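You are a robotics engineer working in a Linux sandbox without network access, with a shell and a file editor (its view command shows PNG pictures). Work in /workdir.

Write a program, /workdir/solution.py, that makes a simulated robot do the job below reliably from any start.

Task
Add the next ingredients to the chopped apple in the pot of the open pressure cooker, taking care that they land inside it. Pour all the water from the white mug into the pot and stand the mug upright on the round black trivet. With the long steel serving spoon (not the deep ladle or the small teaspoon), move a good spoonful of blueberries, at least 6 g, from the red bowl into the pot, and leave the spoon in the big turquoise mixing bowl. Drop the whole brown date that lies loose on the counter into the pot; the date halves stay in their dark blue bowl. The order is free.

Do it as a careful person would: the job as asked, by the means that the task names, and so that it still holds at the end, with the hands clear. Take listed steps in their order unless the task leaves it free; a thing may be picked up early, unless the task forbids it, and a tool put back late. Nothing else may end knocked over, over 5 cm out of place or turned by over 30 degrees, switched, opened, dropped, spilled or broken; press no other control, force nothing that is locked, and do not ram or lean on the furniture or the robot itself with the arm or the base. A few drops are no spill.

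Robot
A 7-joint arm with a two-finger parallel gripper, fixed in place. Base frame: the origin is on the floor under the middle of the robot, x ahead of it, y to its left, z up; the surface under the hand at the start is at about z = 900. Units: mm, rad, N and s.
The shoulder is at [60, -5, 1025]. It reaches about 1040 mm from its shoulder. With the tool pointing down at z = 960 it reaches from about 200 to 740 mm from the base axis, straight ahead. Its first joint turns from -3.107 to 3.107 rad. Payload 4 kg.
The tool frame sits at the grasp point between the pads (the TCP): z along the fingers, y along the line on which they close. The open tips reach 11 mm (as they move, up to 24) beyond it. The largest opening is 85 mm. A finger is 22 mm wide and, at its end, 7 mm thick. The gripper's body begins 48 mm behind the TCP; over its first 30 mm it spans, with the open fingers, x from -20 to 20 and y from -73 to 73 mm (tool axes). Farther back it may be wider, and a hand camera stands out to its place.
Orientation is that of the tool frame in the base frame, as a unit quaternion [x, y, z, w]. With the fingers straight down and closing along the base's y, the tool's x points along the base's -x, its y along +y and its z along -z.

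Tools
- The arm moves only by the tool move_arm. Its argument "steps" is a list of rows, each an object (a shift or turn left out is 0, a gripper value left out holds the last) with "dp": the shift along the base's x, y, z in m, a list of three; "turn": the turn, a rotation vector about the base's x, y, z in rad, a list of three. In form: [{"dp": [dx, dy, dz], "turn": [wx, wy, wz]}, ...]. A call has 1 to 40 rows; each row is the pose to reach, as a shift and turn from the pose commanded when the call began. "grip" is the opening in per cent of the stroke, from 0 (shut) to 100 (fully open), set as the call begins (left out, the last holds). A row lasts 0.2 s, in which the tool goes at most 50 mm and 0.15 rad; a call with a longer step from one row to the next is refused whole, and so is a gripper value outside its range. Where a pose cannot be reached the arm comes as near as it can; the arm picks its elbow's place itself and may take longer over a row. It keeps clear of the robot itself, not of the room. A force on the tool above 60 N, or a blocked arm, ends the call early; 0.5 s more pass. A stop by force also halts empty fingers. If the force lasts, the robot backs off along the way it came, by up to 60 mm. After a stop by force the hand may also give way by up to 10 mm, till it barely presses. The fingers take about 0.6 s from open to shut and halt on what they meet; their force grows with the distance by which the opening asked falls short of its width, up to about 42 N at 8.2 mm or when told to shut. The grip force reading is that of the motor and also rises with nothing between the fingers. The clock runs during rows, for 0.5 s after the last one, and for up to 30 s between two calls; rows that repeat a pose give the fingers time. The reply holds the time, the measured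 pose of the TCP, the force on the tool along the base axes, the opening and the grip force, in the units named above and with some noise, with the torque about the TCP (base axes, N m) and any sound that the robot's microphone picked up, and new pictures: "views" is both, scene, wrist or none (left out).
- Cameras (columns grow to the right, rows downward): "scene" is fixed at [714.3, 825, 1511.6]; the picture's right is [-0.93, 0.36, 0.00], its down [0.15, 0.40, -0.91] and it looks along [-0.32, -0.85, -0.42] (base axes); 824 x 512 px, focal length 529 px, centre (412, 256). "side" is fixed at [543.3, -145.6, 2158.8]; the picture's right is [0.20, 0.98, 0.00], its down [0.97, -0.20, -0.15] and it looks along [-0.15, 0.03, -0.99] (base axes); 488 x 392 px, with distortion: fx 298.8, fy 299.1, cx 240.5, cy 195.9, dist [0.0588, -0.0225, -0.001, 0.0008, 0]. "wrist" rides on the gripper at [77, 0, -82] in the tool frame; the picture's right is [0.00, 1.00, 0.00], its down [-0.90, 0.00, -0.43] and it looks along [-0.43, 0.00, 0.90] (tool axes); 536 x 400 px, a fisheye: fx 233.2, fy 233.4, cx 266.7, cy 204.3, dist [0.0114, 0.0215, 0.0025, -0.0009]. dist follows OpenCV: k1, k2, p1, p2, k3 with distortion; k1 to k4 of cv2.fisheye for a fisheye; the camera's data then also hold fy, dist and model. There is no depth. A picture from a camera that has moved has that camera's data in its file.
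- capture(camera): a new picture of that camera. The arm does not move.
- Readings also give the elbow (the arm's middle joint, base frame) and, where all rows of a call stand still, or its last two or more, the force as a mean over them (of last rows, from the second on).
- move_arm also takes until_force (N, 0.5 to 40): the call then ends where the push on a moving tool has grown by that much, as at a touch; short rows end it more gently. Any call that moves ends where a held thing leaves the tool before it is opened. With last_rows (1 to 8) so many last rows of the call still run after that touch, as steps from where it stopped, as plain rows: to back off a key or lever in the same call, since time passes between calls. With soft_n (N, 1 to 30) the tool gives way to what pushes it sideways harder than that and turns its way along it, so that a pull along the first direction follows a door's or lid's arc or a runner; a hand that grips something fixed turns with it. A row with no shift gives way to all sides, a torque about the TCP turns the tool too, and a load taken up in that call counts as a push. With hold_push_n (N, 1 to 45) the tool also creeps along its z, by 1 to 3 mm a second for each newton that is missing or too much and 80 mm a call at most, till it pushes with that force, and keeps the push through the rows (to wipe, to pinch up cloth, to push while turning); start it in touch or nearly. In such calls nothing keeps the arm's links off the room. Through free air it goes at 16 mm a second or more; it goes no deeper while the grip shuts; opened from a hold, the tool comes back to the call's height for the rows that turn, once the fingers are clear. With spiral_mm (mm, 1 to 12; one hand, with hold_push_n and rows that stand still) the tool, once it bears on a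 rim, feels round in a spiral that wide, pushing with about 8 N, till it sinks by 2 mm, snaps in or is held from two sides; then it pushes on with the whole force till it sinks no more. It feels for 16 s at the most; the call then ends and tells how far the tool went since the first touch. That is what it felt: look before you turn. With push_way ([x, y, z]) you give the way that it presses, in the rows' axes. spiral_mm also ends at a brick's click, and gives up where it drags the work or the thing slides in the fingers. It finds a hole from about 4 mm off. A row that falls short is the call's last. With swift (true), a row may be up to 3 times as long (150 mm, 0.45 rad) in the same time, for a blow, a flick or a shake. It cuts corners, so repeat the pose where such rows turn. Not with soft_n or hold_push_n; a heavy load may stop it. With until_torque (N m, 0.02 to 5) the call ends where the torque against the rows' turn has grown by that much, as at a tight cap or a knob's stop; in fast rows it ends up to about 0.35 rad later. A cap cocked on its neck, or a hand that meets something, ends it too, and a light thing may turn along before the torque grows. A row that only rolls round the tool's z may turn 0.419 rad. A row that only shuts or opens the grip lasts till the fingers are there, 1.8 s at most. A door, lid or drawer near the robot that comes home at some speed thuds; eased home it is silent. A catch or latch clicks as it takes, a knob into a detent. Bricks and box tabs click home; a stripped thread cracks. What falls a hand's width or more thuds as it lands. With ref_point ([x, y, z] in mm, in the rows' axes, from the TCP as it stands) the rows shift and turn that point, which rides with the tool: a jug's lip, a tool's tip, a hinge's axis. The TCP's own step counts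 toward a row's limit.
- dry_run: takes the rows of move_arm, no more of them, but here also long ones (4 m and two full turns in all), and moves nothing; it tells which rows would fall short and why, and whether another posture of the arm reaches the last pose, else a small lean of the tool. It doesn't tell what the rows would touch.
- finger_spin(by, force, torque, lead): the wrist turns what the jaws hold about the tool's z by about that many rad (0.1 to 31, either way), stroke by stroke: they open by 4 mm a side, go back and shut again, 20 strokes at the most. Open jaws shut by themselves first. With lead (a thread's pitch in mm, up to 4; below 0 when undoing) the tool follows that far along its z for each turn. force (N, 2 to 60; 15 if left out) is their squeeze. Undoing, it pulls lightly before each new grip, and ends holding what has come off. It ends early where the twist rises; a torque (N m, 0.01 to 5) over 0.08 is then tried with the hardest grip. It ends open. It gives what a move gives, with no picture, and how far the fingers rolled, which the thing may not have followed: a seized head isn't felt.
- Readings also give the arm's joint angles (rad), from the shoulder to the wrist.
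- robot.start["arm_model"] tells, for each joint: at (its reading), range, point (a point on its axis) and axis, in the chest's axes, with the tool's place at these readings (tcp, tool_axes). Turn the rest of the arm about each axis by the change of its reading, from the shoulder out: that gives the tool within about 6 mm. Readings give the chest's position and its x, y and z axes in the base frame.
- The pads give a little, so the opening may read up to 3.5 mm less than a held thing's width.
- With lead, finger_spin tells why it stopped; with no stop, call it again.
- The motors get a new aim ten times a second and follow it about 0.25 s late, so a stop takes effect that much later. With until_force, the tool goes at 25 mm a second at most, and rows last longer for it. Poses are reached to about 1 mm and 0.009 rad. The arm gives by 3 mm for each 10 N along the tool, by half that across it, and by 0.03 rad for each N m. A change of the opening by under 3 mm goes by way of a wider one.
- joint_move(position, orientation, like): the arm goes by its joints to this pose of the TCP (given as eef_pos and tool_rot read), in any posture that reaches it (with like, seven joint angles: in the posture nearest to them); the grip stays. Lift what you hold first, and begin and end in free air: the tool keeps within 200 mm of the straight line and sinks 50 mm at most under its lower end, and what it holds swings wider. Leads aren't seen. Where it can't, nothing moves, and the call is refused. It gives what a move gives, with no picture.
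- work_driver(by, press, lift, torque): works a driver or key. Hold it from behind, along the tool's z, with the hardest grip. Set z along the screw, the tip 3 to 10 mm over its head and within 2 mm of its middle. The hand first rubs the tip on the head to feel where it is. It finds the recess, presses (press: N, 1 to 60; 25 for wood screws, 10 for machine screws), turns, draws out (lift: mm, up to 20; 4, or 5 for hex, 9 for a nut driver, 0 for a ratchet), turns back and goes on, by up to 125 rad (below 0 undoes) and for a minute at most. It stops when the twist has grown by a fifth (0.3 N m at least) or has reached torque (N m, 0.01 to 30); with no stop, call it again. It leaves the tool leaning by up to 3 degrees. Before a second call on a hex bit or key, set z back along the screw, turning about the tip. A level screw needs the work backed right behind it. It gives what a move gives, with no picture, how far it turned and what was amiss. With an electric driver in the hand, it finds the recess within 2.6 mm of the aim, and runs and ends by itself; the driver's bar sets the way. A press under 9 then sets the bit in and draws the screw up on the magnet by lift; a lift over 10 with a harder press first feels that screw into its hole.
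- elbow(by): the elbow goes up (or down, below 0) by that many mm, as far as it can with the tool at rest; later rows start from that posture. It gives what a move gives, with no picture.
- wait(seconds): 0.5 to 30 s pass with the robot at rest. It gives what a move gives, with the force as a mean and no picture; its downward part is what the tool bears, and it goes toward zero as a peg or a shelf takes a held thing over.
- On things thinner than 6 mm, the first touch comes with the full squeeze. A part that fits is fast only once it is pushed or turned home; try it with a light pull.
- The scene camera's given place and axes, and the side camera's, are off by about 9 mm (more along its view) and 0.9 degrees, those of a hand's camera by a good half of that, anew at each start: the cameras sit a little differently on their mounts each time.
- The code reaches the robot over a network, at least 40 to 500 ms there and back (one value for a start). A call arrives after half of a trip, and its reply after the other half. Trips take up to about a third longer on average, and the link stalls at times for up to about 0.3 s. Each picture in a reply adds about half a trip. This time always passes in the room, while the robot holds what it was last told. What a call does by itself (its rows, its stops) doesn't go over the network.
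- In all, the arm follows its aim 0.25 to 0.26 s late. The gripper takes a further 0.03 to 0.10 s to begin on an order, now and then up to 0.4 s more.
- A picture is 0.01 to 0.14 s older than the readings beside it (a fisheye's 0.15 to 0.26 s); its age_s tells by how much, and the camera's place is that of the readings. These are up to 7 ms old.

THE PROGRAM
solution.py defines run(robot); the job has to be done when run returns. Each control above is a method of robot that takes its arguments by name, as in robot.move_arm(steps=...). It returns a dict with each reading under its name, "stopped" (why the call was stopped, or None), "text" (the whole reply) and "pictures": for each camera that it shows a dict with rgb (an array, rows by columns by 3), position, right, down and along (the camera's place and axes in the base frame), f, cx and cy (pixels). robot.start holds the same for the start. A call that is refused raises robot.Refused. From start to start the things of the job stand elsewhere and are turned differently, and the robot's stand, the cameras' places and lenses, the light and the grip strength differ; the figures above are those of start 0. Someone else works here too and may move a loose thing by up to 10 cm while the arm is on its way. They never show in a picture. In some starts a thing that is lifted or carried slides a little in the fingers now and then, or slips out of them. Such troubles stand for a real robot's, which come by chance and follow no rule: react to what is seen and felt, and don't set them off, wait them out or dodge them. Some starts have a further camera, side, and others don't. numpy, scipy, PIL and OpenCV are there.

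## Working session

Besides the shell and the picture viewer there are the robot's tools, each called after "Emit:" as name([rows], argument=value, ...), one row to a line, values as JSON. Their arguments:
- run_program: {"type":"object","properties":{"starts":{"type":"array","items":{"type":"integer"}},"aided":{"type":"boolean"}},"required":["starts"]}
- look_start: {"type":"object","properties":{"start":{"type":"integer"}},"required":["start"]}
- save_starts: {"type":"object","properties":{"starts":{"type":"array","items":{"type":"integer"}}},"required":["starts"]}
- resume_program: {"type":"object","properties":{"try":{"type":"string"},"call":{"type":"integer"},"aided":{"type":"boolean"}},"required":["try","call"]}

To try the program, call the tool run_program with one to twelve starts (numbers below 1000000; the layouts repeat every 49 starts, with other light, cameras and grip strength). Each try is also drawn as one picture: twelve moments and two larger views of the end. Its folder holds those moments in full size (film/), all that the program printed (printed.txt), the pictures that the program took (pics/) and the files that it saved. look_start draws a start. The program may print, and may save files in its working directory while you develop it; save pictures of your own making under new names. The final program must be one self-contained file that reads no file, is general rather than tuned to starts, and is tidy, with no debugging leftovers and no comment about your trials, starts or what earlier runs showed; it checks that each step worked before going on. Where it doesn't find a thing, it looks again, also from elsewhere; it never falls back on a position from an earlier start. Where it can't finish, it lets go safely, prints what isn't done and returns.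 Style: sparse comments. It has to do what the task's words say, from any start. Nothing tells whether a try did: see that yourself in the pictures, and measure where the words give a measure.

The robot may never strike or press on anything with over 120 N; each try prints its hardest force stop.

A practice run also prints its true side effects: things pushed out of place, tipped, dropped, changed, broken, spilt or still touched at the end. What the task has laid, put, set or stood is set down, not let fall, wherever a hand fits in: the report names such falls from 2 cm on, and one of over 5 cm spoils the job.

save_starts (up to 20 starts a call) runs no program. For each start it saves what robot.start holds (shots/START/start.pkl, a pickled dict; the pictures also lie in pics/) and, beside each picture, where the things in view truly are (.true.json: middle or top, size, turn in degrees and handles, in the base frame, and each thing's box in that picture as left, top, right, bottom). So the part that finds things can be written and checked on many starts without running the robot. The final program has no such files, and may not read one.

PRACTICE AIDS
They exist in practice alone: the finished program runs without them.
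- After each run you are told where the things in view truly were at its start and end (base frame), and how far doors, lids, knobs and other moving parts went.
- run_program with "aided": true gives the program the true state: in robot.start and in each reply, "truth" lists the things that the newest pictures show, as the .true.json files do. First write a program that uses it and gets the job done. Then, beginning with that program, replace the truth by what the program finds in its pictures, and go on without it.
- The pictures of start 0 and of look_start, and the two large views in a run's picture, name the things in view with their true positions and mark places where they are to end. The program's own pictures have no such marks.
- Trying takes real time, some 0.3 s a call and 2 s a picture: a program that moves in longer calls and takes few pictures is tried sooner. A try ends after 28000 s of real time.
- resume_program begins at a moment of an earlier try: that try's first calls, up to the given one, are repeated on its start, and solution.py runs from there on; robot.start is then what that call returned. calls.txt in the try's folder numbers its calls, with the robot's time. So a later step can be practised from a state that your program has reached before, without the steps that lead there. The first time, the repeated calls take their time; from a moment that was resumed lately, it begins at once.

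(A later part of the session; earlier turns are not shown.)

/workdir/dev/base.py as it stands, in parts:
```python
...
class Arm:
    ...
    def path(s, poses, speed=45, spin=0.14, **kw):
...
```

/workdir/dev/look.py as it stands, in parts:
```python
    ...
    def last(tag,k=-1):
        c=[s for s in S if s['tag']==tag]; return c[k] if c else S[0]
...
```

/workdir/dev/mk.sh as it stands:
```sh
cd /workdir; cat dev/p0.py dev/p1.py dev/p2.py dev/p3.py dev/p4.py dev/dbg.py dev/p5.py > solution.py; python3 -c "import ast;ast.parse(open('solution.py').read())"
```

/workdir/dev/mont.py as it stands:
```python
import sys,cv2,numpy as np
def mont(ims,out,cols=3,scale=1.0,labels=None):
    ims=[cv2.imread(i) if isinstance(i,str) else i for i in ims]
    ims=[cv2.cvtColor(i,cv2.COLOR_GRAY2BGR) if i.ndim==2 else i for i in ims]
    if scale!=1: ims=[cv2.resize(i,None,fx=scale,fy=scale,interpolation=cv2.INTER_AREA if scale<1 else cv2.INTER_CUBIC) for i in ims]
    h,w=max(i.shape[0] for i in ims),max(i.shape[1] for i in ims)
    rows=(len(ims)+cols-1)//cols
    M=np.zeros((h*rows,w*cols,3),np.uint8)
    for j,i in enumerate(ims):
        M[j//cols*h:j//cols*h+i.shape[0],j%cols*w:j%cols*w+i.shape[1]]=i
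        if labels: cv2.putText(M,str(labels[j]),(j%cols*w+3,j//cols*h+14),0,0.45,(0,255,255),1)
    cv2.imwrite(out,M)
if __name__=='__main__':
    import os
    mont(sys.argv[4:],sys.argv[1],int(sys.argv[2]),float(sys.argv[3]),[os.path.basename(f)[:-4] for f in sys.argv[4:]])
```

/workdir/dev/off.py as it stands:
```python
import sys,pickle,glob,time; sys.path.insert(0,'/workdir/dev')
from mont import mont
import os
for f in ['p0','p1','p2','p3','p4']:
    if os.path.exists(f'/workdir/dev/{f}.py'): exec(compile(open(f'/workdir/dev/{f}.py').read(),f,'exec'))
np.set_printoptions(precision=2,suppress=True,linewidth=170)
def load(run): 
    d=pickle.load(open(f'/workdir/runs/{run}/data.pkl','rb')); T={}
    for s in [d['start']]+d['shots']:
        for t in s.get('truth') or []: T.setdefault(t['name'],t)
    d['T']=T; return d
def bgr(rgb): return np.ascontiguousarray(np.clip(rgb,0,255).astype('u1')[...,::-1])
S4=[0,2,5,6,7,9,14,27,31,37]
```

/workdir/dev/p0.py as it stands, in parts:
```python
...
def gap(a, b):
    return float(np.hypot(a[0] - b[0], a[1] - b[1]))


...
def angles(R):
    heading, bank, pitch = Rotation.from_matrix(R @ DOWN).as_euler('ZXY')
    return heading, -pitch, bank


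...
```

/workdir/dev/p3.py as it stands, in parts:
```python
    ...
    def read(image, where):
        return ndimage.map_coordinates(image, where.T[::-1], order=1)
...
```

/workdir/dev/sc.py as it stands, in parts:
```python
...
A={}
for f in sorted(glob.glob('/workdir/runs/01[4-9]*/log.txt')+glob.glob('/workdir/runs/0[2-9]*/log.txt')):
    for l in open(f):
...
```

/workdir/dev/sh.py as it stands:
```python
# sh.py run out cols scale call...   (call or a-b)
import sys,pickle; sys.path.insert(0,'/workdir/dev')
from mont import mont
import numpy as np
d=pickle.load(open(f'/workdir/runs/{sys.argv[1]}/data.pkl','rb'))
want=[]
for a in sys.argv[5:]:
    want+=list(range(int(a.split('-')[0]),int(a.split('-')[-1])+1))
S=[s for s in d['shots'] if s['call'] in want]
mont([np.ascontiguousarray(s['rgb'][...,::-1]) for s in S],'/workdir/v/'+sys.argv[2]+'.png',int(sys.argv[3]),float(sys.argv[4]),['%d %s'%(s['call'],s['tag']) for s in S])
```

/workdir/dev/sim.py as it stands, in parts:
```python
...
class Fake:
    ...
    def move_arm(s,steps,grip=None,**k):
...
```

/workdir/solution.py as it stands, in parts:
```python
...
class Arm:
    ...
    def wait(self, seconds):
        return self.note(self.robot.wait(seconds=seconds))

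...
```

```bash
cd /workdir; for f in runs/0{07,08,09,1?,2?}_start*/log.txt; do grep -B1 -H "held thing left" $f 2>/dev/null | grep -v "^--" | sed -E 's/F\[[^]]*\] M\[[^]]*\]//; s/q\[[^]]*\]//; s/runs\///; s/\/log.txt//; s/the held thing.*//' | cut -c1-150; done; cat > dev/s6.py <<'E'
exec(open('/workdir/dev/off.py').read())
for run in [r.split('/')[-1] for r in sorted(glob.glob('/workdir/runs/01[7-9]*')+glob.glob('/workdir/runs/02[3-9]*')+glob.glob('/workdir/runs/0[3-9]*'))]:
    if not os.path.exists(f'/workdir/runs/{run}/data.pkl'): continue
    d=load(run); ev=[]; last={}
    for s in d['shots']:
        n=s.get('load')
        if not n: last={}; continue
        t=[t for t in s['truth'] or [] if t['name']=={'spoon':'serving spoon'}.get(n,n)]
        if not t: continue
        R=Rotation.from_quat(s['quat']).as_matrix(); c=(np.array(t[0]['centre'])-s['eef'])@R
        if n in last and np.linalg.norm(c-last[n])>3.5: ev.append('%s@%s %.0f'%(n,s['tag'],np.linalg.norm(c-last[n])))
        last[n]=c
    print(run,ev)
E
python3 dev/s6.py
```

```text
016_start12-  #51 move t114 p[242.8, -258.5, 929.7] h75 l35 b-0  w10.5 f44.8  
016_start12:  #52 move t117 p[243.8, -259.7, 969.4] h75 l35 b-0  w0.1 f36.5  stopped in row 7: 
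017_start10-  dry every row is in reach
017_start10:  #133 move t260 p[388.5, -549.4, 1116.3] h-38 l55 b-0  w0.2 f28.5  stopped in row 7: 
023_start17-  #128 wait t290 p[606.2, -202.1, 1214.1] h3 l55 b-0  w78.3 f24.3  
023_start17:  #129 move t293 p[693.4, -196.1, 1209.1] h4 l54 b0  w0.0 f20.1  heard: thud | stopped in row 8: 
023_start18-  #139 move t264 p[293.0, -295.7, 929.0] h78 l35 b-0  w10.7 f31.2  
023_start18:  #140 move t266 p[293.1, -295.6, 969.9] h78 l35 b-0  w0.0 f24.5  stopped in row 7: 
024_start23-  dry every row is in reach
024_start23:  #125 move t237 p[352.4, -540.5, 1148.2] h-27 l55 b-0  w0.0 f31.2  stopped in row 9: 
024_start26-  #86 move t173 p[448.2, 101.5, 1032.7] h69 l-32 b0  w10.2 f39.0  
024_start26:  #87 move t177 p[451.8, 110.2, 988.5] h69 l29 b-0  w0.0 f31.2  stopped in row 17: 
017_start1 ['mug@near pot 4']
017_start10 ['mug@near trivet 4', 'mug@stand 7']
017_start11 []
017_start13 []
017_start2 []
017_start5 ['mug@near pot 8', 'mug@pour 4']
018_start10 []
018_start13 []
018_start2 []
019_start16 []
019_start2 []
019_start22 ['mug@near pot 12', 'mug@pour 5', 'mug@near trivet 5']
019_start27 []
019_start37 []
019_start6 ['mug@near trivet 12', 'mug@stand 7']
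023_start15 []
023_start17 []
023_start18 []
023_start19 []
023_start20 ['mug@near pot 6', 'mug@pour 4', 'mug@near trivet 5']
023_start3 []
023_start4 []
023_start8 []
024_start17 []
024_start21 []
024_start23 []
024_start24 []
024_start25 []
024_start26 ['mug@near pot 9', 'mug@near trivet 11']
024_start27 []
024_start28 []
```

```bash
cd /workdir; python3 dev/sh.py 024_start26 a 3 0.9 81 83 85 89 ; python3 dev/sh.py 024_start23 b 3 0.9 123 127; python3 - <<'E'
import cv2,numpy as np
a=cv2.imread('/workdir/v/a.png'); b=cv2.imread('/workdir/v/b.png'); h=a.shape[0]//2; w=a.shape[1]//3
a[h:,w:]=b[:h,:2*w]; cv2.imwrite('/workdir/v/a.png',a)
E
```

```text
(no output)
```

View /workdir/v/a.png

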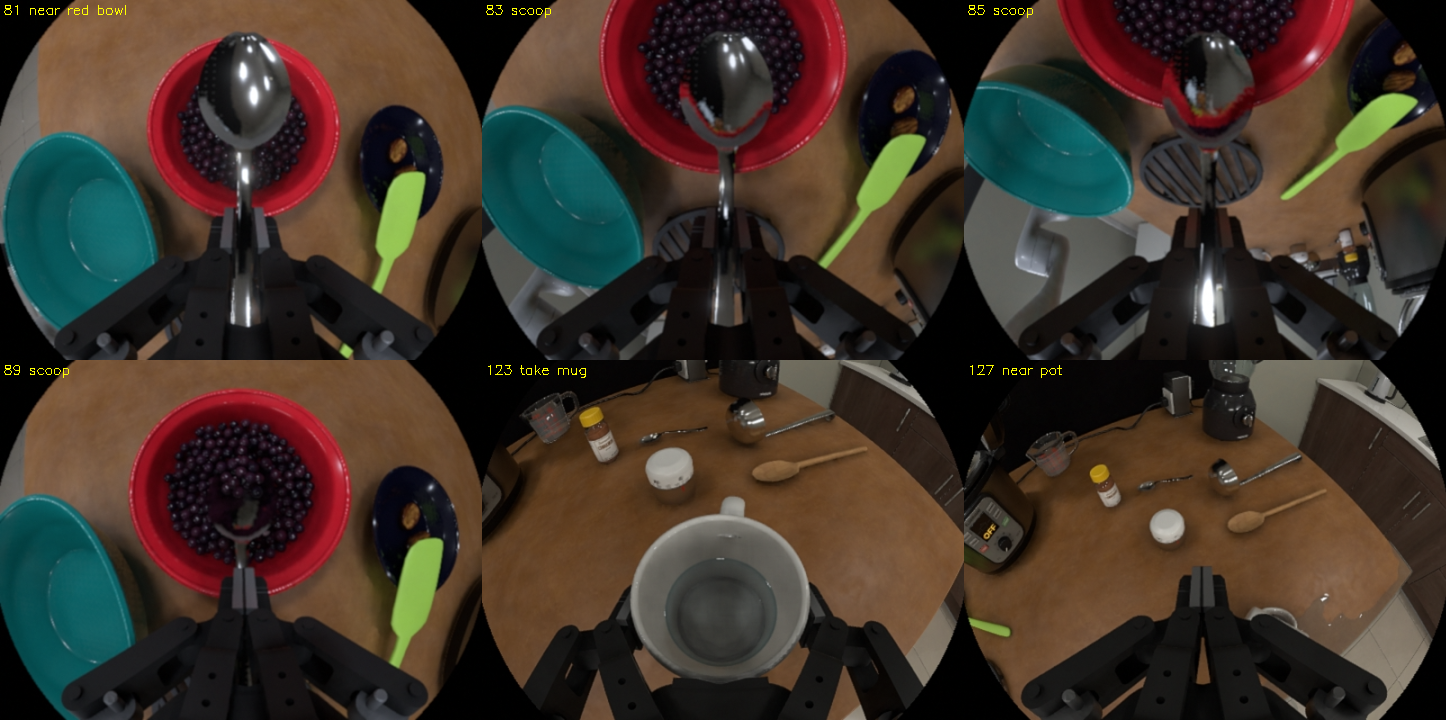

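```bash
cd /workdir; python3 - <<'E'
import pickle,numpy as np
d=pickle.load(open('runs/024_start23/data.pkl','rb'))
name,tag,kw,r=d['log'][124]; print(name,len(kw['steps']),[np.round(np.array(s['dp'])*1000).tolist() for s in kw['steps'][:12]]); print(r['text'][:600])
src='''
STEPS=%r
def run(robot):
    def show(r):
        print(r['time_s'],r['eef_pos'],r['width'],r['finger_force'],r['stopped'],[(t['centre'],t['tilt']) for t in r.get('truth') or [] if t['name']=='mug'])
    show(robot.move_arm(steps=STEPS,grip=GRIP,views='both'))
    robot.wait(seconds=1); show(robot.move_arm(steps=[{'dp':[0,0,0]}],views='both'))
'''%kw['steps'][:14]
open('dev/x23.py','w').write(src)
E
(echo GRIP=82; cat dev/x23.py) > solution.py; sed -n 120,126p runs/024_start23/calls.txt; n=$(grep -n "TROUBLE.*slipped" runs/017_start10/log.txt | head -1 | cut -d: -f1); sed -n "$((n-7)),$((n+9))p" runs/017_start10/log.txt | grep -v join | cut -c1-170
```

```text
move_arm 30 [[0.0, 0.0, 6.0], [0.0, 0.0, 24.0], [0.0, 0.0, 47.0], [0.0, 0.0, 71.0], [0.0, 0.0, 94.0], [0.0, 0.0, 118.0], [1.0, 1.0, 140.0], [20.0, 14.0, 146.0], [39.0, 27.0, 152.0], [57.0, 41.0, 157.0], [74.0, 56.0, 163.0], [91.0, 71.0, 169.0]]
time_s: 237.4
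eef_pos: [352.4, -540.5, 1148.2]
tool_rot: [0.862, -0.204, 0.451, 0.108]
wrist_force: [1.6, 0.1, 0.3]
moment: [-0.02, 0.06, -0.05]
width: 0.0
finger_force: 31.2
joint angles: [-1.361, 0.319, 0.079, 1.574, -1.068, 0.906, 1.518]
elbow: [82.2, -133.2, 1423.7]
joints allow a turn about the tool's z of: [4.538, -1.571]
chest position: [0.2, 0.0, 1024.6]
chest axes: [[1.0, 0.0, -0.0001], [0.0, 1.0, -0.0001], [0.0001, 0.0001, 1.0]]
stopped in row 9: the held thing left the tool; the commanded pose is now the measured one
120 229.9 s capture
121 231.4 s move_arm
122 233.4 s move_arm
123 233.5 s capture
124 235.1 s dry_run
125 237.4 s move_arm
126 238.5 s wait
SEEN take mug mug [ 390.8 -549.3  900. ] yaw 322 score 0.86 err [ 0.8 -1. ] dyaw 0
  #129 move t254 p[389.9, -548.3, 971.8] h-38 l55 b0 F[0.1, -1.2, 2.8] M[-0.02, 0.01, 0.03] w77.0 f36.9 q[-1.2, 0.5, 0.0, 1.9, -1.9, 0.5, 2.3] 
  #130 move t256 p[389.5, -548.7, 1010.9] h-38 l55 b0 F[0.5, 0.5, -4.7] M[0.02, 0.0, -0.04] w77.0 f37.2 q[-1.3, 0.5, 0.0, 1.9, -1.7, 0.5, 2.1] 
HELD take mug mug score 0.76 slide 2.2  | [-1.  1. -1.] dtilt -0 | [ 0. -0. -0.] dtilt -0
  dry every row is in reach
  #133 move t260 p[388.5, -549.4, 1116.3] h-38 l55 b-0 F[-0.5, -0.4, 0.6] M[0.01, 0.02, 0.0] w0.2 f28.5 q[-1.2, 0.3, 0.1, 1.7, -1.1, 0.6, 1.4] stopped in row 7: the held 
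  #134 wait t261 p[388.9, -549.1, 1112.9] h-38 l55 b-0 F[0.5, -0.1, -0.3] M[0.0, -0.02, 0.02] w0.2 f29.0 q[-1.2, 0.3, 0.1, 1.7, -1.1, 0.6, 1.4] 
TROUBLE the mug slipped out
  #136 move t263 p[388.9, -549.1, 1112.8] h-38 l55 b-0 F[-0.2, -0.7, 0.0] M[-0.03, 0.02, 0.0] w85.0 f0.1 q[-1.2, 0.3, 0.1, 1.7, -1.1, 0.6, 1.4] 
  #141 move t274 p[376.2, -507.5, 1126.0] h-74 l15 b0 F[-0.3, 0.5, -0.1] M[0.0, -0.04, -0.01] w85.0 f0.0 q[-1.0, 0.5, 0.0, 0.9, 0.1, 1.4, -0.3] 
SEEN find mug mug [ 387.6 -545.2  900. ] yaw 324 score 0.65 err [0.7 0.3] dyaw 1
```

Emit:
resume_program(try="024_start23", call=124, aided=true)

```text
start 23: the program ran to its end; ended at 238 s after 3 calls; force stops 0; side effects: spilled 5 ml or g; something was spilt; picture: runs/025_start23/film.png
truly, at the start (base frame, mm): mug middle [367.0, -552.0, 947.0], turned -36.0 degrees; inner pot middle [782.0, -150.0, 1056.0], turned -57.0 degrees; trivet middle [390.0, -30.0, 909.0], turned -90.0 degrees; serving spoon middle [226.0, -190.0, 911.0], turned -81.0 degrees; blueberry bowl middle [480.0, 190.0, 928.0], turned -90.0 degrees; mixing bowl middle [280.0, 140.0, 943.0], turned -90.0 degrees; date middle [460.0, -265.0, 910.0], turned 108.0 degrees; spatula middle [567.0, -35.0, 927.0], turned 64.0 degrees; date bowl middle [643.0, 92.0, 919.0], turned -90.0 degrees; date half middle [653.0, 107.0, 912.0], turned 26.0 degrees; date half middle [653.0, 73.0, 912.0], turned 0.0 degrees; apple piece middle [715.0, -126.0, 1047.0], turned -58.0 degrees; apple piece middle [752.0, -95.0, 1050.0], turned -147.0 degrees; apple piece middle [741.0, -105.0, 1031.0], turned -137.0 degrees; apple piece middle [777.0, -81.0, 1048.0], turned -123.0 degrees; apple piece middle [722.0, -144.0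, 1025.0], turned -108.0 degrees
truly, at the end (base frame, mm): mug middle [353.0, -564.0, 947.0], turned -39.0 degrees; inner pot middle [782.0, -150.0, 1056.0], turned -57.0 degrees; trivet middle [390.0, -30.0, 909.0], turned -90.0 degrees; serving spoon middle [228.0, 186.0, 971.0], turned -42.0 degrees; blueberry bowl middle [480.0, 190.0, 928.0], turned -90.0 degrees; mixing bowl middle [280.0, 140.0, 943.0], turned -90.0 degrees; date middle [805.0, -139.0, 1053.0], turned -16.0 degrees; dial middle [550.0, -570.0, 948.0], turned to 0.0 degrees (shut 0.0, open 355.0); kitchen timer middle [550.0, -570.0, 917.0], turned -80.0 degrees; wooden spoon middle [505.0, -830.0, 908.0], turned 88.0 degrees; cinnamon jar lid middle [710.0, -485.0, 994.0], turned -70.0 degrees; ladle middle [620.0, -850.0, 944.0], turned 94.0 degrees; cinnamon jar middle [710.0, -485.0, 950.0], turned -70.0 degrees; teaspoon middle [700.0, -620.0, 907.0], turned 82.0 degrees
truly, parts that move: stop key slides from 0 (shut) to 2 (open) mm: -0 at the start, -0 to -0 on the way, -0 at the end; minutes dial turns from 0 (shut) to 270 (open) degrees: 0 at the start, 0 to 0 on the way, 0 at the end; dial turns from 0 (shut) to 355 (open) degrees: 0 at the start, 0 to 0 on the way, 0 at the end
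235.7 [351.7, -540.7, 1147.9] 70.6 0.1 stopped in row 9: the held thing left the tool; the commanded pose is now the measured one [([353.0, -564.0, 947.0], 0)]
238.2 [351.2, -540.9, 1147.2] 70.6 0.1 None [([353.0, -564.0, 947.0], 0)]
```

```bash
cd /workdir; (echo GRIP=0; cat dev/x23.py) > solution.py
```

```text
(no output)
```

Emit:
resume_program(try="024_start23", call=124, aided=true)

```text
start 23: the program ran to its end; ended at 238 s after 3 calls; force stops 0; side effects: spilled 8 ml or g; something was spilt; picture: runs/026_start23/film.png
truly, at the start (base frame, mm): mug middle [367.0, -552.0, 947.0], turned -36.0 degrees; inner pot middle [782.0, -150.0, 1056.0], turned -57.0 degrees; trivet middle [390.0, -30.0, 909.0], turned -90.0 degrees; serving spoon middle [226.0, -190.0, 911.0], turned -81.0 degrees; blueberry bowl middle [480.0, 190.0, 928.0], turned -90.0 degrees; mixing bowl middle [280.0, 140.0, 943.0], turned -90.0 degrees; date middle [460.0, -265.0, 910.0], turned 108.0 degrees; spatula middle [567.0, -35.0, 927.0], turned 64.0 degrees; date bowl middle [643.0, 92.0, 919.0], turned -90.0 degrees; date half middle [653.0, 107.0, 912.0], turned 26.0 degrees; date half middle [653.0, 73.0, 912.0], turned 0.0 degrees; apple piece middle [715.0, -126.0, 1047.0], turned -58.0 degrees; apple piece middle [752.0, -95.0, 1050.0], turned -147.0 degrees; apple piece middle [741.0, -105.0, 1031.0], turned -137.0 degrees; apple piece middle [777.0, -81.0, 1048.0], turned -123.0 degrees; apple piece middle [722.0, -144.0, 1025.0], turned -108.0 degrees
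truly, at the end (base frame, mm): mug middle [354.0, -557.0, 947.0], turned -36.0 degrees; inner pot middle [782.0, -150.0, 1056.0], turned -57.0 degrees; trivet middle [390.0, -30.0, 909.0], turned -90.0 degrees; serving spoon middle [228.0, 186.0, 971.0], turned -42.0 degrees; blueberry bowl middle [480.0, 190.0, 928.0], turned -90.0 degrees; mixing bowl middle [280.0, 140.0, 943.0], turned -90.0 degrees; date middle [805.0, -139.0, 1053.0], turned -16.0 degrees; dial middle [550.0, -570.0, 948.0], turned to 0.0 degrees (shut 0.0, open 355.0); kitchen timer middle [550.0, -570.0, 917.0], turned -80.0 degrees; wooden spoon middle [505.0, -830.0, 908.0], turned 88.0 degrees; cinnamon jar lid middle [710.0, -485.0, 994.0], turned -70.0 degrees; ladle middle [620.0, -850.0, 944.0], turned 94.0 degrees; cinnamon jar middle [710.0, -485.0, 950.0], turned -70.0 degrees; teaspoon middle [700.0, -620.0, 907.0], turned 82.0 degrees
truly, parts that move: dial turns from 0 (shut) to 355 (open) degrees: 0 at the start, 0 to 0 on the way, 0 at the end
235.7 [351.9, -540.5, 1147.9] 0.2 29.5 stopped in row 9: the held thing left the tool; the commanded pose is now the measured one [([354.0, -557.0, 947.0], 0)]
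238.2 [351.2, -540.8, 1147.1] 0.2 28.8 None [([354.0, -557.0, 947.0], 0)]
```

```bash
cd /workdir; sh dev/mk.sh
python3 - <<'E'
exec(open('/workdir/dev/off.py').read())
d=load('024_start26'); ims=[];lab=[]
for s in d['shots']:
    t=[t for t in s['truth'] or [] if t['name']=='serving spoon']
    if s['tag']=='find spoon' and s['call']>89 and gap(s['eef'],[463,101])<160 and s['eef'][2]<1260:
        print(s['call'],s['eef'],np.degrees(angles(Rotation.from_quat(s['quat']).as_matrix())).round(),t and (t[0]['centre'],t[0]['yaw'],t[0]['tilt'])); ims.append(bgr(s['rgb'])); lab.append(str(s['call']))
mont(ims[:6],'/workdir/v/a.png',3,1.0,lab[:6])
E
```

```text
98 [347.5, 168.5, 1158.6] [-30.  15.  -0.] ([446.0, 96.0, 954.0], 69.0, 17)
104 [393.1, 7.2, 1159.5] [61. 15. -0.] ([446.0, 96.0, 954.0], 69.0, 17)
```

View /workdir/v/a.png

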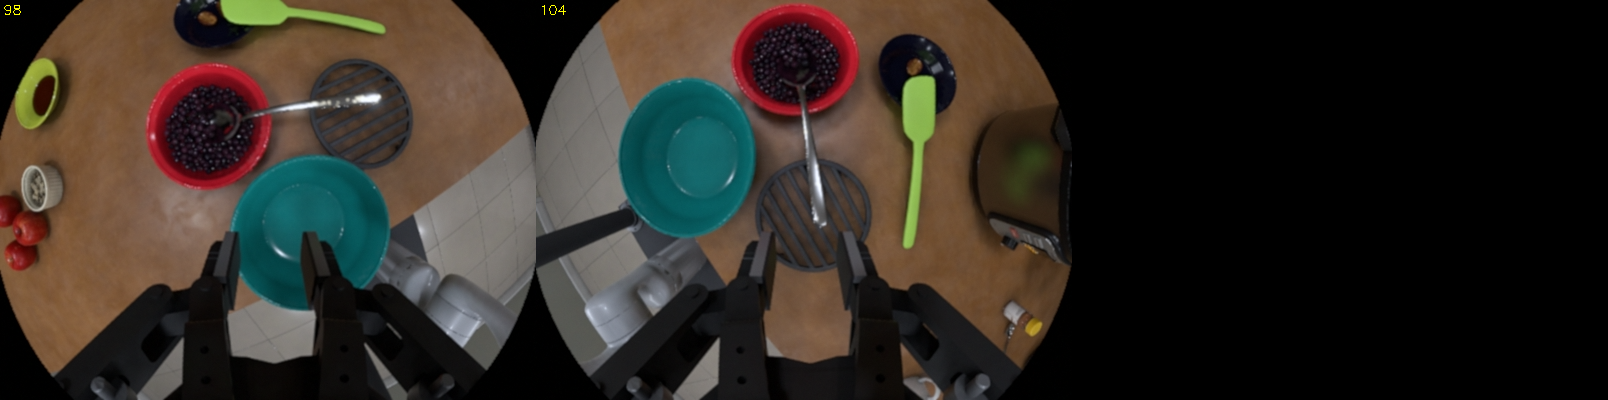

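```bash
cd /workdir; ls; ls dev; wc -l dev/p*.py; cat dev/mk.sh
```

```text
dev
pics
runs
shots
solution.py
start0
v
acc.pkl
anom.py
b1.py
b2.py
b3.py
base.py
berries.pkl
c1.py
c10.py
c2.py
c3.py
c4.py
c5.py
c6.py
c7.py
c8.py
c9.py
d1.py
d2.py
dbg.py
el.py
g.py
h1.py
h10.py
h11.py
h12.py
h2.py
h3.py
h4.py
h5.py
h6.py
h7.py
h8.py
h9.py
kin.py
lay.py
lg.sh
look.py
m5.pkl
mk.sh
mont.py
mounts.pkl
off.py
old
p0.py
p1.py
p2.py
p3.py
p4.py
p5.py
q1.py
s1.py
s2.py
s3.py
s4.py
s5.py
s6.py
sc.py
sc2.py
sh.py
sim.py
simall.sh
spoononly.py
summ.py
t1.py
t2.py
t3.py
t4.py
t5.py
t6.py
x23.py
zoom.py
  122 dev/p0.py
  126 dev/p1.py
  142 dev/p2.py
  206 dev/p3.py
  271 dev/p4.py
  390 dev/p5.py
 1257 total
cd /workdir; cat dev/p0.py dev/p1.py dev/p2.py dev/p3.py dev/p4.py dev/dbg.py dev/p5.py > solution.py; python3 -c "import ast;ast.parse(open('solution.py').read())"
```

```bash
cd /workdir; cat dev/p5.py
```

```text
# ---------------------------------------------------------------- the job

class Trouble(Exception):
    pass


class NoWay(Trouble):
    pass


def need(value, trouble, kind=Trouble):
    if not value:
        raise kind(trouble)
    return value


# opening round the thing, those to try on it (a date is soft), the widths it may have, and the least slide that is acted on
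Grasp = namedtuple('Grasp', 'opening squeezes least most play')
GRASPS = {'date': Grasp(DATE_OPENING, [21, 19, 17], 16, 34, None), 'spoon': Grasp(SPOON_OPENING, [0], 1, 22, 5),
          'mug': Grasp(85, [0], 68, 83, 7)}
# places to look from: azimuth, radius, height, turn of the heading, lean
LOOK_ROUND = [(a, 400, 350, 0, 20) for a in (60, 25, -10, -45, -80)] + [(a, 400, 350, 0, 50) for a in (-45, 0, 45)]
LOOK_AGAIN = [(a, 340, 400, 0, 5) for a in (-100, -60, -20, 20, 60)] + [(a, 380, 420, 0, 42) for a in (55, 15, -25, -70)]
# berries to move; one weighs about half a gram
SPOONFUL = 16


class Cook:
    def __init__(self, robot):
        self.robot, self.arm = robot, Arm(robot)
        self.room = Room(self.arm)
        self.mount = np.zeros(6)
        self.load, self.filled = None, False
        self.view, self.origin, self.way_in = None, None, []
        self.on_spoon, self.in_pot, self.full_weight = 0, 0, None

    # moving

    def holds(self, name, force=1.0):
        return GRASPS[name].least < self.arm.width < GRASPS[name].most and self.arm.reply['finger_force'] > force

    def check(self, free=True):
        if not free:
            self.arm.wait(0.6)
        if self.load and not self.holds(self.load.name):
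            name, self.load, self.filled = self.load.name, None, False
            self.room.places[name] = Place(at(self.arm.p, COUNTER), 0, 0)
            raise Trouble('the %s slipped out' % name)
        need(free, 'the arm was stopped')

    def move(self, poses, speed=120.0, spin=0.45, **options):
        if self.arm.reply['elbow'][2] < COUNTER + 220:
            self.arm.raise_elbow()
        self.check(self.arm.move(poses, speed, spin, **options))

    def feel(self, poses, force=2.5):
        """Move gently; true if something was touched on the way."""
        free = self.arm.move(poses, 25, 0.25, ramp=0, until_force=force)
        if not free:
            self.arm.wait(0.6)
        self.check()
        return not free

    def travel(self, pose, then=()):
        if apart(pose, self.arm.pose) > 40:
            poses = need(self.room.route(pose, self.load), 'there is no free way', NoWay)
            if self.filled and self.arm.reaches(poses + list(then)):
                return self.move(poses, hold=1)
            if poses[0][0][2] > self.arm.p[2] + 2:
                self.move(poses[:1])
            self.arm.raise_elbow()
            for hop in self.arm.hops(poses[:-1]):
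                self.check(self.arm.jump(*hop))
        self.move([pose], hold=1)

    def back_out(self):
        """Return along the way by which the hand came to a thing."""
        poses, self.way_in = self.way_in, []
        if poses:
            nearest = np.argmin([apart(pose, self.arm.pose) for pose in poses])
            self.move(poses[max(nearest - 1, 0)::-1], 90, hold=1)

    # looking

    def picture(self):
        held = [load_points(self.load)] if self.load else []
        self.view = View(self.robot.capture(camera='wrist')['pictures']['wrist'], self.mount, self.arm.width, held)
        self.robot.note(self)  # DEV
        return self.view

    def sweep(self, stops):
        views = []
        for azimuth, radius, height, heading, lean in stops:
            lean = angles(self.load.grip[1])[1] if self.filled else rad(lean)
            pose = at(self.arm.shoulder + radius * flat(rad(azimuth)), COUNTER + height), tool(rad(azimuth + heading), lean)
            with suppress(NoWay, self.robot.Refused):
                if self.room.places:
                    self.travel(pose)
                else:
                    self.check(self.arm.jump(*pose))
                    self.arm.wait(0.5)
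                views.append(self.picture())
        return views or [self.picture()]

    def locate(self, views, name, centre=None, reach=None):
        if centre is None:
            centre, reach = at(self.arm.shoulder, COUNTER), 950 if name == 'pot' else 800
        place = search(views, name, centre, reach, taken=self.room.tubes([name]))
        if place:
            if len(views) == 1:
                place = refine(views[0], name, place)
            finder = {'mug': mug_handle, 'pot': cooker_lid}.get(name)
            self.room.places[name] = finder(views, place) if finder else place
            self.robot.seen(name, self.room.places[name])  # DEV
        return place

    def survey(self):
        """Look over the counter, calibrate the camera on these views, and locate everything."""
        views = []
        for stops in (LOOK_ROUND, LOOK_AGAIN):
            views += self.sweep(stops)
            pot = search(views, 'pot', at(self.arm.shoulder, COUNTER), 950)
            if pot:
                a = np.degrees(self.arm.azimuth(pot.p))
                views += self.sweep([(a - 45, 450, 250, 75, 15), (a - 25, 360, 250, 0, 0), (a - 30, 420, 250, -75, 15)])
                agreeing = calibrate(views, self.mount)
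                self.robot.say('calib', agreeing, self.mount.round(5))  # DEV
                if all([self.locate(views, name) for name in SHAPES]) and agreeing > 150:
                    return
        need('pot' in self.room.places, 'the pot was not found')

    def find(self, name):
        """Look for a thing where it was last seen, then from elsewhere, and then all over the counter."""
        self.robot.tag = 'find ' + name  # DEV
        for attempt in range(3):
            if attempt == 2 or name not in self.room.places:
                need(self.locate(self.sweep(LOOK_AGAIN), name), 'the %s was not found' % name)
            with suppress(NoWay):
                pose = need(self.room.viewpoint(name, self.load, self.filled), 'there is no viewpoint', NoWay).poses[0]
                self.room.tried.append(pose)
                self.travel(pose)
                if self.locate([self.picture()], name, self.room.places[name].p, 140):
                    self.room.tried.pop()
                    return
        raise Trouble('the %s was not found' % name)

    def confirm(self, name, leeway=8):
        """A thing's place in a new picture, or None if it is not where it was."""
        old = self.room.places[name]
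        new = refine(self.picture(), name, old)
        self.robot.seen(name, new)  # DEV
        return new if new.score > 0.22 and gap(new.p, old.p) < leeway else None

    def note_slide(self):
        """Correct the grip and the way ahead if the last picture shows the load to have slid; gives how far it has."""
        old = self.load
        new = old and old.name in RIMS and refit(self.view, old, self.arm.pose)
        if old and old.name in RIMS: self.robot.held(old, new or old, self.arm.pose, refit.score)  # DEV
        slide = np.linalg.norm(load_points(new) - load_points(old), axis=1).max() if new else 0
        if new and slide > GRASPS[old.name].play:
            self.load = new
            self.way_in[:] = [compose(compose(pose, inverse(old.grip)), new.grip) for pose in self.way_in]
        return slide

    def approach(self, name, planner):
        """Go to the start of a plan for a thing and look again from there; gives the plan's poses."""
        if not self.load or name not in self.room.places:
            self.find(name)
        for _ in range(4):
            poses = need(planner(), 'there is no room at the ' + name).poses
            self.robot.tag = 'near ' + name  # DEV
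            self.travel(poses[0], poses[1:])
            place = self.confirm(name)
            if place:
                change = compose(frame(place), inverse(frame(self.room.places[name])))
                self.room.places[name] = place
                self.way_in = [compose(change, pose) for pose in poses]
            if self.note_slide() < 25 and place:
                return self.way_in
            self.way_in = []
            if not place:
                self.find(name)
        raise Trouble('the %s is not where it was' % name)

    # handling

    def take(self, name):
        self.arm.grip(GRASPS[name].opening)
        poses = self.approach(name, getattr(self.room, 'take_' + name))
        self.robot.tag = 'take ' + name  # DEV
        for pose in poses[1:]:
            self.feel([pose])
            need(self.confirm(name), 'the %s was moved' % name)
            need(np.linalg.norm(self.arm.p - pose[0]) < 4, 'something is in the way at the ' + name)
        for width in GRASPS[name].squeezes:
            self.arm.grip(width)
            if self.holds(name, 3.0):
                break
        need(self.holds(name), 'the %s was missed' % name)
        p, R = compose(inverse(frame(self.room.places.pop(name))), self.arm.pose)
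        heading, lean, _ = angles(R)
        heading *= name == 'mug'
        grip = at(flat(heading) * (p @ flat(heading)), p[2]), tool(heading, lean)
        self.load, self.origin = Load(name, grip, grip), compose(self.arm.pose, inverse(grip))
        self.filled, self.way_in = name == 'mug', []
        self.move([shifted(self.arm.pose, 40 * UP)], 60, hold=1)
        if name in RIMS:
            self.picture()
            self.note_slide()
            self.check_grip(10)

    def check_grip(self, sag=20):
        """Put back a mug that has sunk between the pads, or an empty spoon that sits rolled and would turn over."""
        name, (p, R), first = self.load
        rolled = name == 'spoon' and not self.filled and (abs(angles(R)[2]) > 0.05 or self.arm.width < 5)
        if rolled or name == 'mug' and p[2] - first[0][2] > sag:
            self.put_back()
            raise Trouble('the %s sat badly between the pads' % name)

    def let_go(self):
        """Open on a load that has been set down, and lift the hand off it."""
        name, self.load, self.filled, self.way_in = self.load.name, None, False, []
        self.arm.grip(GRASPS[name].opening)
        back = -flat(angles(self.arm.R)[0]) * (name == 'mug')
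        self.move([shifted(self.arm.pose, d * back + z * UP) for d, z in ((42, 8), (60, 110))], 70, hold=1)

    def put_back(self):
        """Set the load down near where it was taken, or else on what lies below it."""
        with suppress(Trouble, self.robot.Refused):
            self.back_out()
            poses = need(self.room.set_down(self.load, self.origin), 'there is no room').poses
            if gap(self.arm.p, poses[0][0]) > 60:
                self.travel(poses[0], poses[1:])
            self.move(poses[1:], 60)
        if self.load:
            self.feel([(at(self.arm.p, COUNTER + self.load.first[0][2] - 3), self.arm.R)], 3)
            p, R = compose(self.arm.pose, inverse(self.load.grip))
            self.room.places[self.load.name] = Place(at(p, COUNTER), bearing([0, 0], R[:, 0]), 0)
            self.let_go()

    # the steps

    def brown_in_pot(self):
        return share(self.view, 'brown', self.room.places['pot'].p + APPLE_HEIGHT * UP, 85)

    def drop_date(self):
        poses = self.approach('pot', lambda: self.room.drop_date(self.load))
        self.robot.tag = 'drop'  # DEV
        before = self.brown_in_pot()
        if self.arm.move(poses[1:], 120, 0.45, hold=1):
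            self.arm.grip(DATE_OPENING)
        else:
            self.arm.wait(0.6)
            need(not self.holds('date'), 'the arm was stopped')
        self.load = None
        self.back_out()
        self.picture()
        self.robot.say('DATE', before, self.brown_in_pot())  # DEV
        if self.brown_in_pot() < before + 0.008:
            need(not self.locate(self.sweep(LOOK_AGAIN), 'date'), 'the date missed the pot')
            print('The date does not show among the apple, but it is not on the counter.')

    def berries_on_spoon(self):
        self.picture()
        self.note_slide()
        count = count_berries(self.view, compose(self.arm.pose, inverse(self.load.grip)))
        self.robot.say('COUNT', count)  # DEV
        return count

    def scoop(self):
        poses = self.approach('red bowl', lambda: self.room.scoop(self.load))
        self.robot.tag = 'scoop'  # DEV
        self.check_grip()
        for part in (poses[1:3], poses[3:4]):
            self.move(part, 80, hold=1)
            need(self.confirm('red bowl', 12), 'the red bowl was moved')
        self.feel(poses[4:5])
        self.move(poses[5:], 45, 0.4, hold=1)
        self.way_in = []
        self.robot.tag = 'count'  # DEV
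        self.on_spoon = self.berries_on_spoon()
        self.filled = self.on_spoon > 0

    def spoon_berries(self):
        for _ in range(3):
            if not self.filled or self.in_pot + self.on_spoon < SPOONFUL:
                self.scoop()
        for _ in range(3):
            poses = self.approach('pot', lambda: self.room.tip_spoon(self.load))
            self.robot.tag = 'tip'  # DEV
            self.move(poses[1:3], 80)
            self.move(poses[3:], 80, 0.35, hold=4)
            self.back_out()
            left = self.berries_on_spoon()
            self.in_pot, self.on_spoon = self.in_pot + self.on_spoon - left, left
            if not left:
                break
        self.filled = False
        need(self.in_pot >= SPOONFUL, 'too few berries are in the pot')

    def lay_spoon(self):
        poses = self.approach('mixing bowl', lambda: self.room.lay_spoon(self.load))
        self.robot.tag = 'lay'  # DEV
        for i in (1, 2):
            self.move(poses[i:i + 1], 60, hold=1)
            need(self.confirm('mixing bowl', 12), 'the mixing bowl was moved')
            self.note_slide()
        self.feel(poses[3:])
        p, R = compose(self.arm.pose, inverse(self.load.grip))
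        self.room.clutter += [(*(p + s * R[:, 0])[:2], 0, 15, (p + s * R[:, 0])[2] + 10 - COUNTER) for s in range(-134, 0, 20)]
        self.let_go()
        bare = share(self.picture(), 'teal', self.room.places['mixing bowl'].p + 15 * UP, 70)
        self.robot.say('LAID', bare)  # DEV
        need(0.5 < bare < 0.93, 'the spoon is not in the mixing bowl')

    def pour_water(self):
        poses = self.approach('pot', lambda: self.room.pour(self.load))
        self.robot.tag = 'pour'  # DEV
        self.check_grip()
        self.full_weight = self.full_weight or self.arm.weigh()
        self.move(poses[1:3], 80, 0.3)
        self.move(poses[3:8], 80, 0.18)
        self.move(poses[8:], 80, 0.3)
        self.arm.wait(7)
        self.picture()  # DEV
        self.back_out()
        weight = self.arm.weigh()
        self.robot.say('WEIGHT', self.full_weight, weight)  # DEV
        need(weight < self.full_weight - 0.5, 'the mug has not become lighter')
        self.filled = False

    def stand_mug(self):
        poses = self.approach('trivet', lambda: self.room.stand_mug(self.load))
        self.robot.tag = 'stand'  # DEV
        self.move(poses[1:3], 100, hold=1)
        self.picture()
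        self.note_slide()
        need(self.feel([shifted(poses[-1], -15 * UP)], 3), 'the mug did not meet the trivet')
        middle = self.room.places['trivet'].p
        showing = search([self.picture()], 'trivet', middle, 120, 0.25)
        need(not showing or gap(showing.p, middle) < 35, 'the trivet was moved')
        self.let_go()
        if not self.locate([self.picture()], 'trivet', middle, 140):
            self.find('trivet')
        top = self.room.places['trivet'].p + TRIVET_HEIGHT * UP
        mug = self.locate([self.view], 'mug', top, 140)
        need(mug and gap(mug.p, top) < 45, 'the mug does not stand on the trivet')

    def attempt(self, name, step):
        """Do a step with a thing in the hand, taking it up again if need be; true if the step worked."""
        for tries in range(6):
            try:
                self.room.tried += self.way_in[:1]
                if self.way_in and not self.load:
                    self.arm.grip(GRASPS[name].opening)
                self.back_out()
                if not self.load:
                    if tries == 3:
                        self.room.places.pop(name, None)
                    self.take(name)
                step()
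                return True
            except (Trouble, self.robot.Refused) as trouble:
                print('Trouble:', trouble)
                self.robot.say('TROUBLE', trouble)  # DEV
                self.picture()  # DEV
        return False


def run(robot):
    robot = Spy(robot)  # DEV
    cook = Cook(robot)
    jobs = {'date': [(cook.drop_date, 'drop the date into the pot')],
            'spoon': [(cook.spoon_berries, 'spoon blueberries into the pot'), (cook.lay_spoon, 'leave the spoon in the mixing bowl')],
            'mug': [(cook.pour_water, 'pour the water into the pot'), (cook.stand_mug, 'stand the mug on the trivet')]}
    try:
        cook.survey()
        for name, steps in 2 * list(jobs.items()):
            while steps and cook.attempt(name, steps[0][0]):
                steps.pop(0)
            if cook.load:
                cook.put_back()
        cook.back_out()
    except (Trouble, robot.Refused) as trouble:
        print('Trouble:', trouble)
    finally: robot.save()  # DEV
    left = [what for steps in jobs.values() for _, what in steps]
    print('Not done: ' + '; '.join(left) if left else 'All done.')
```

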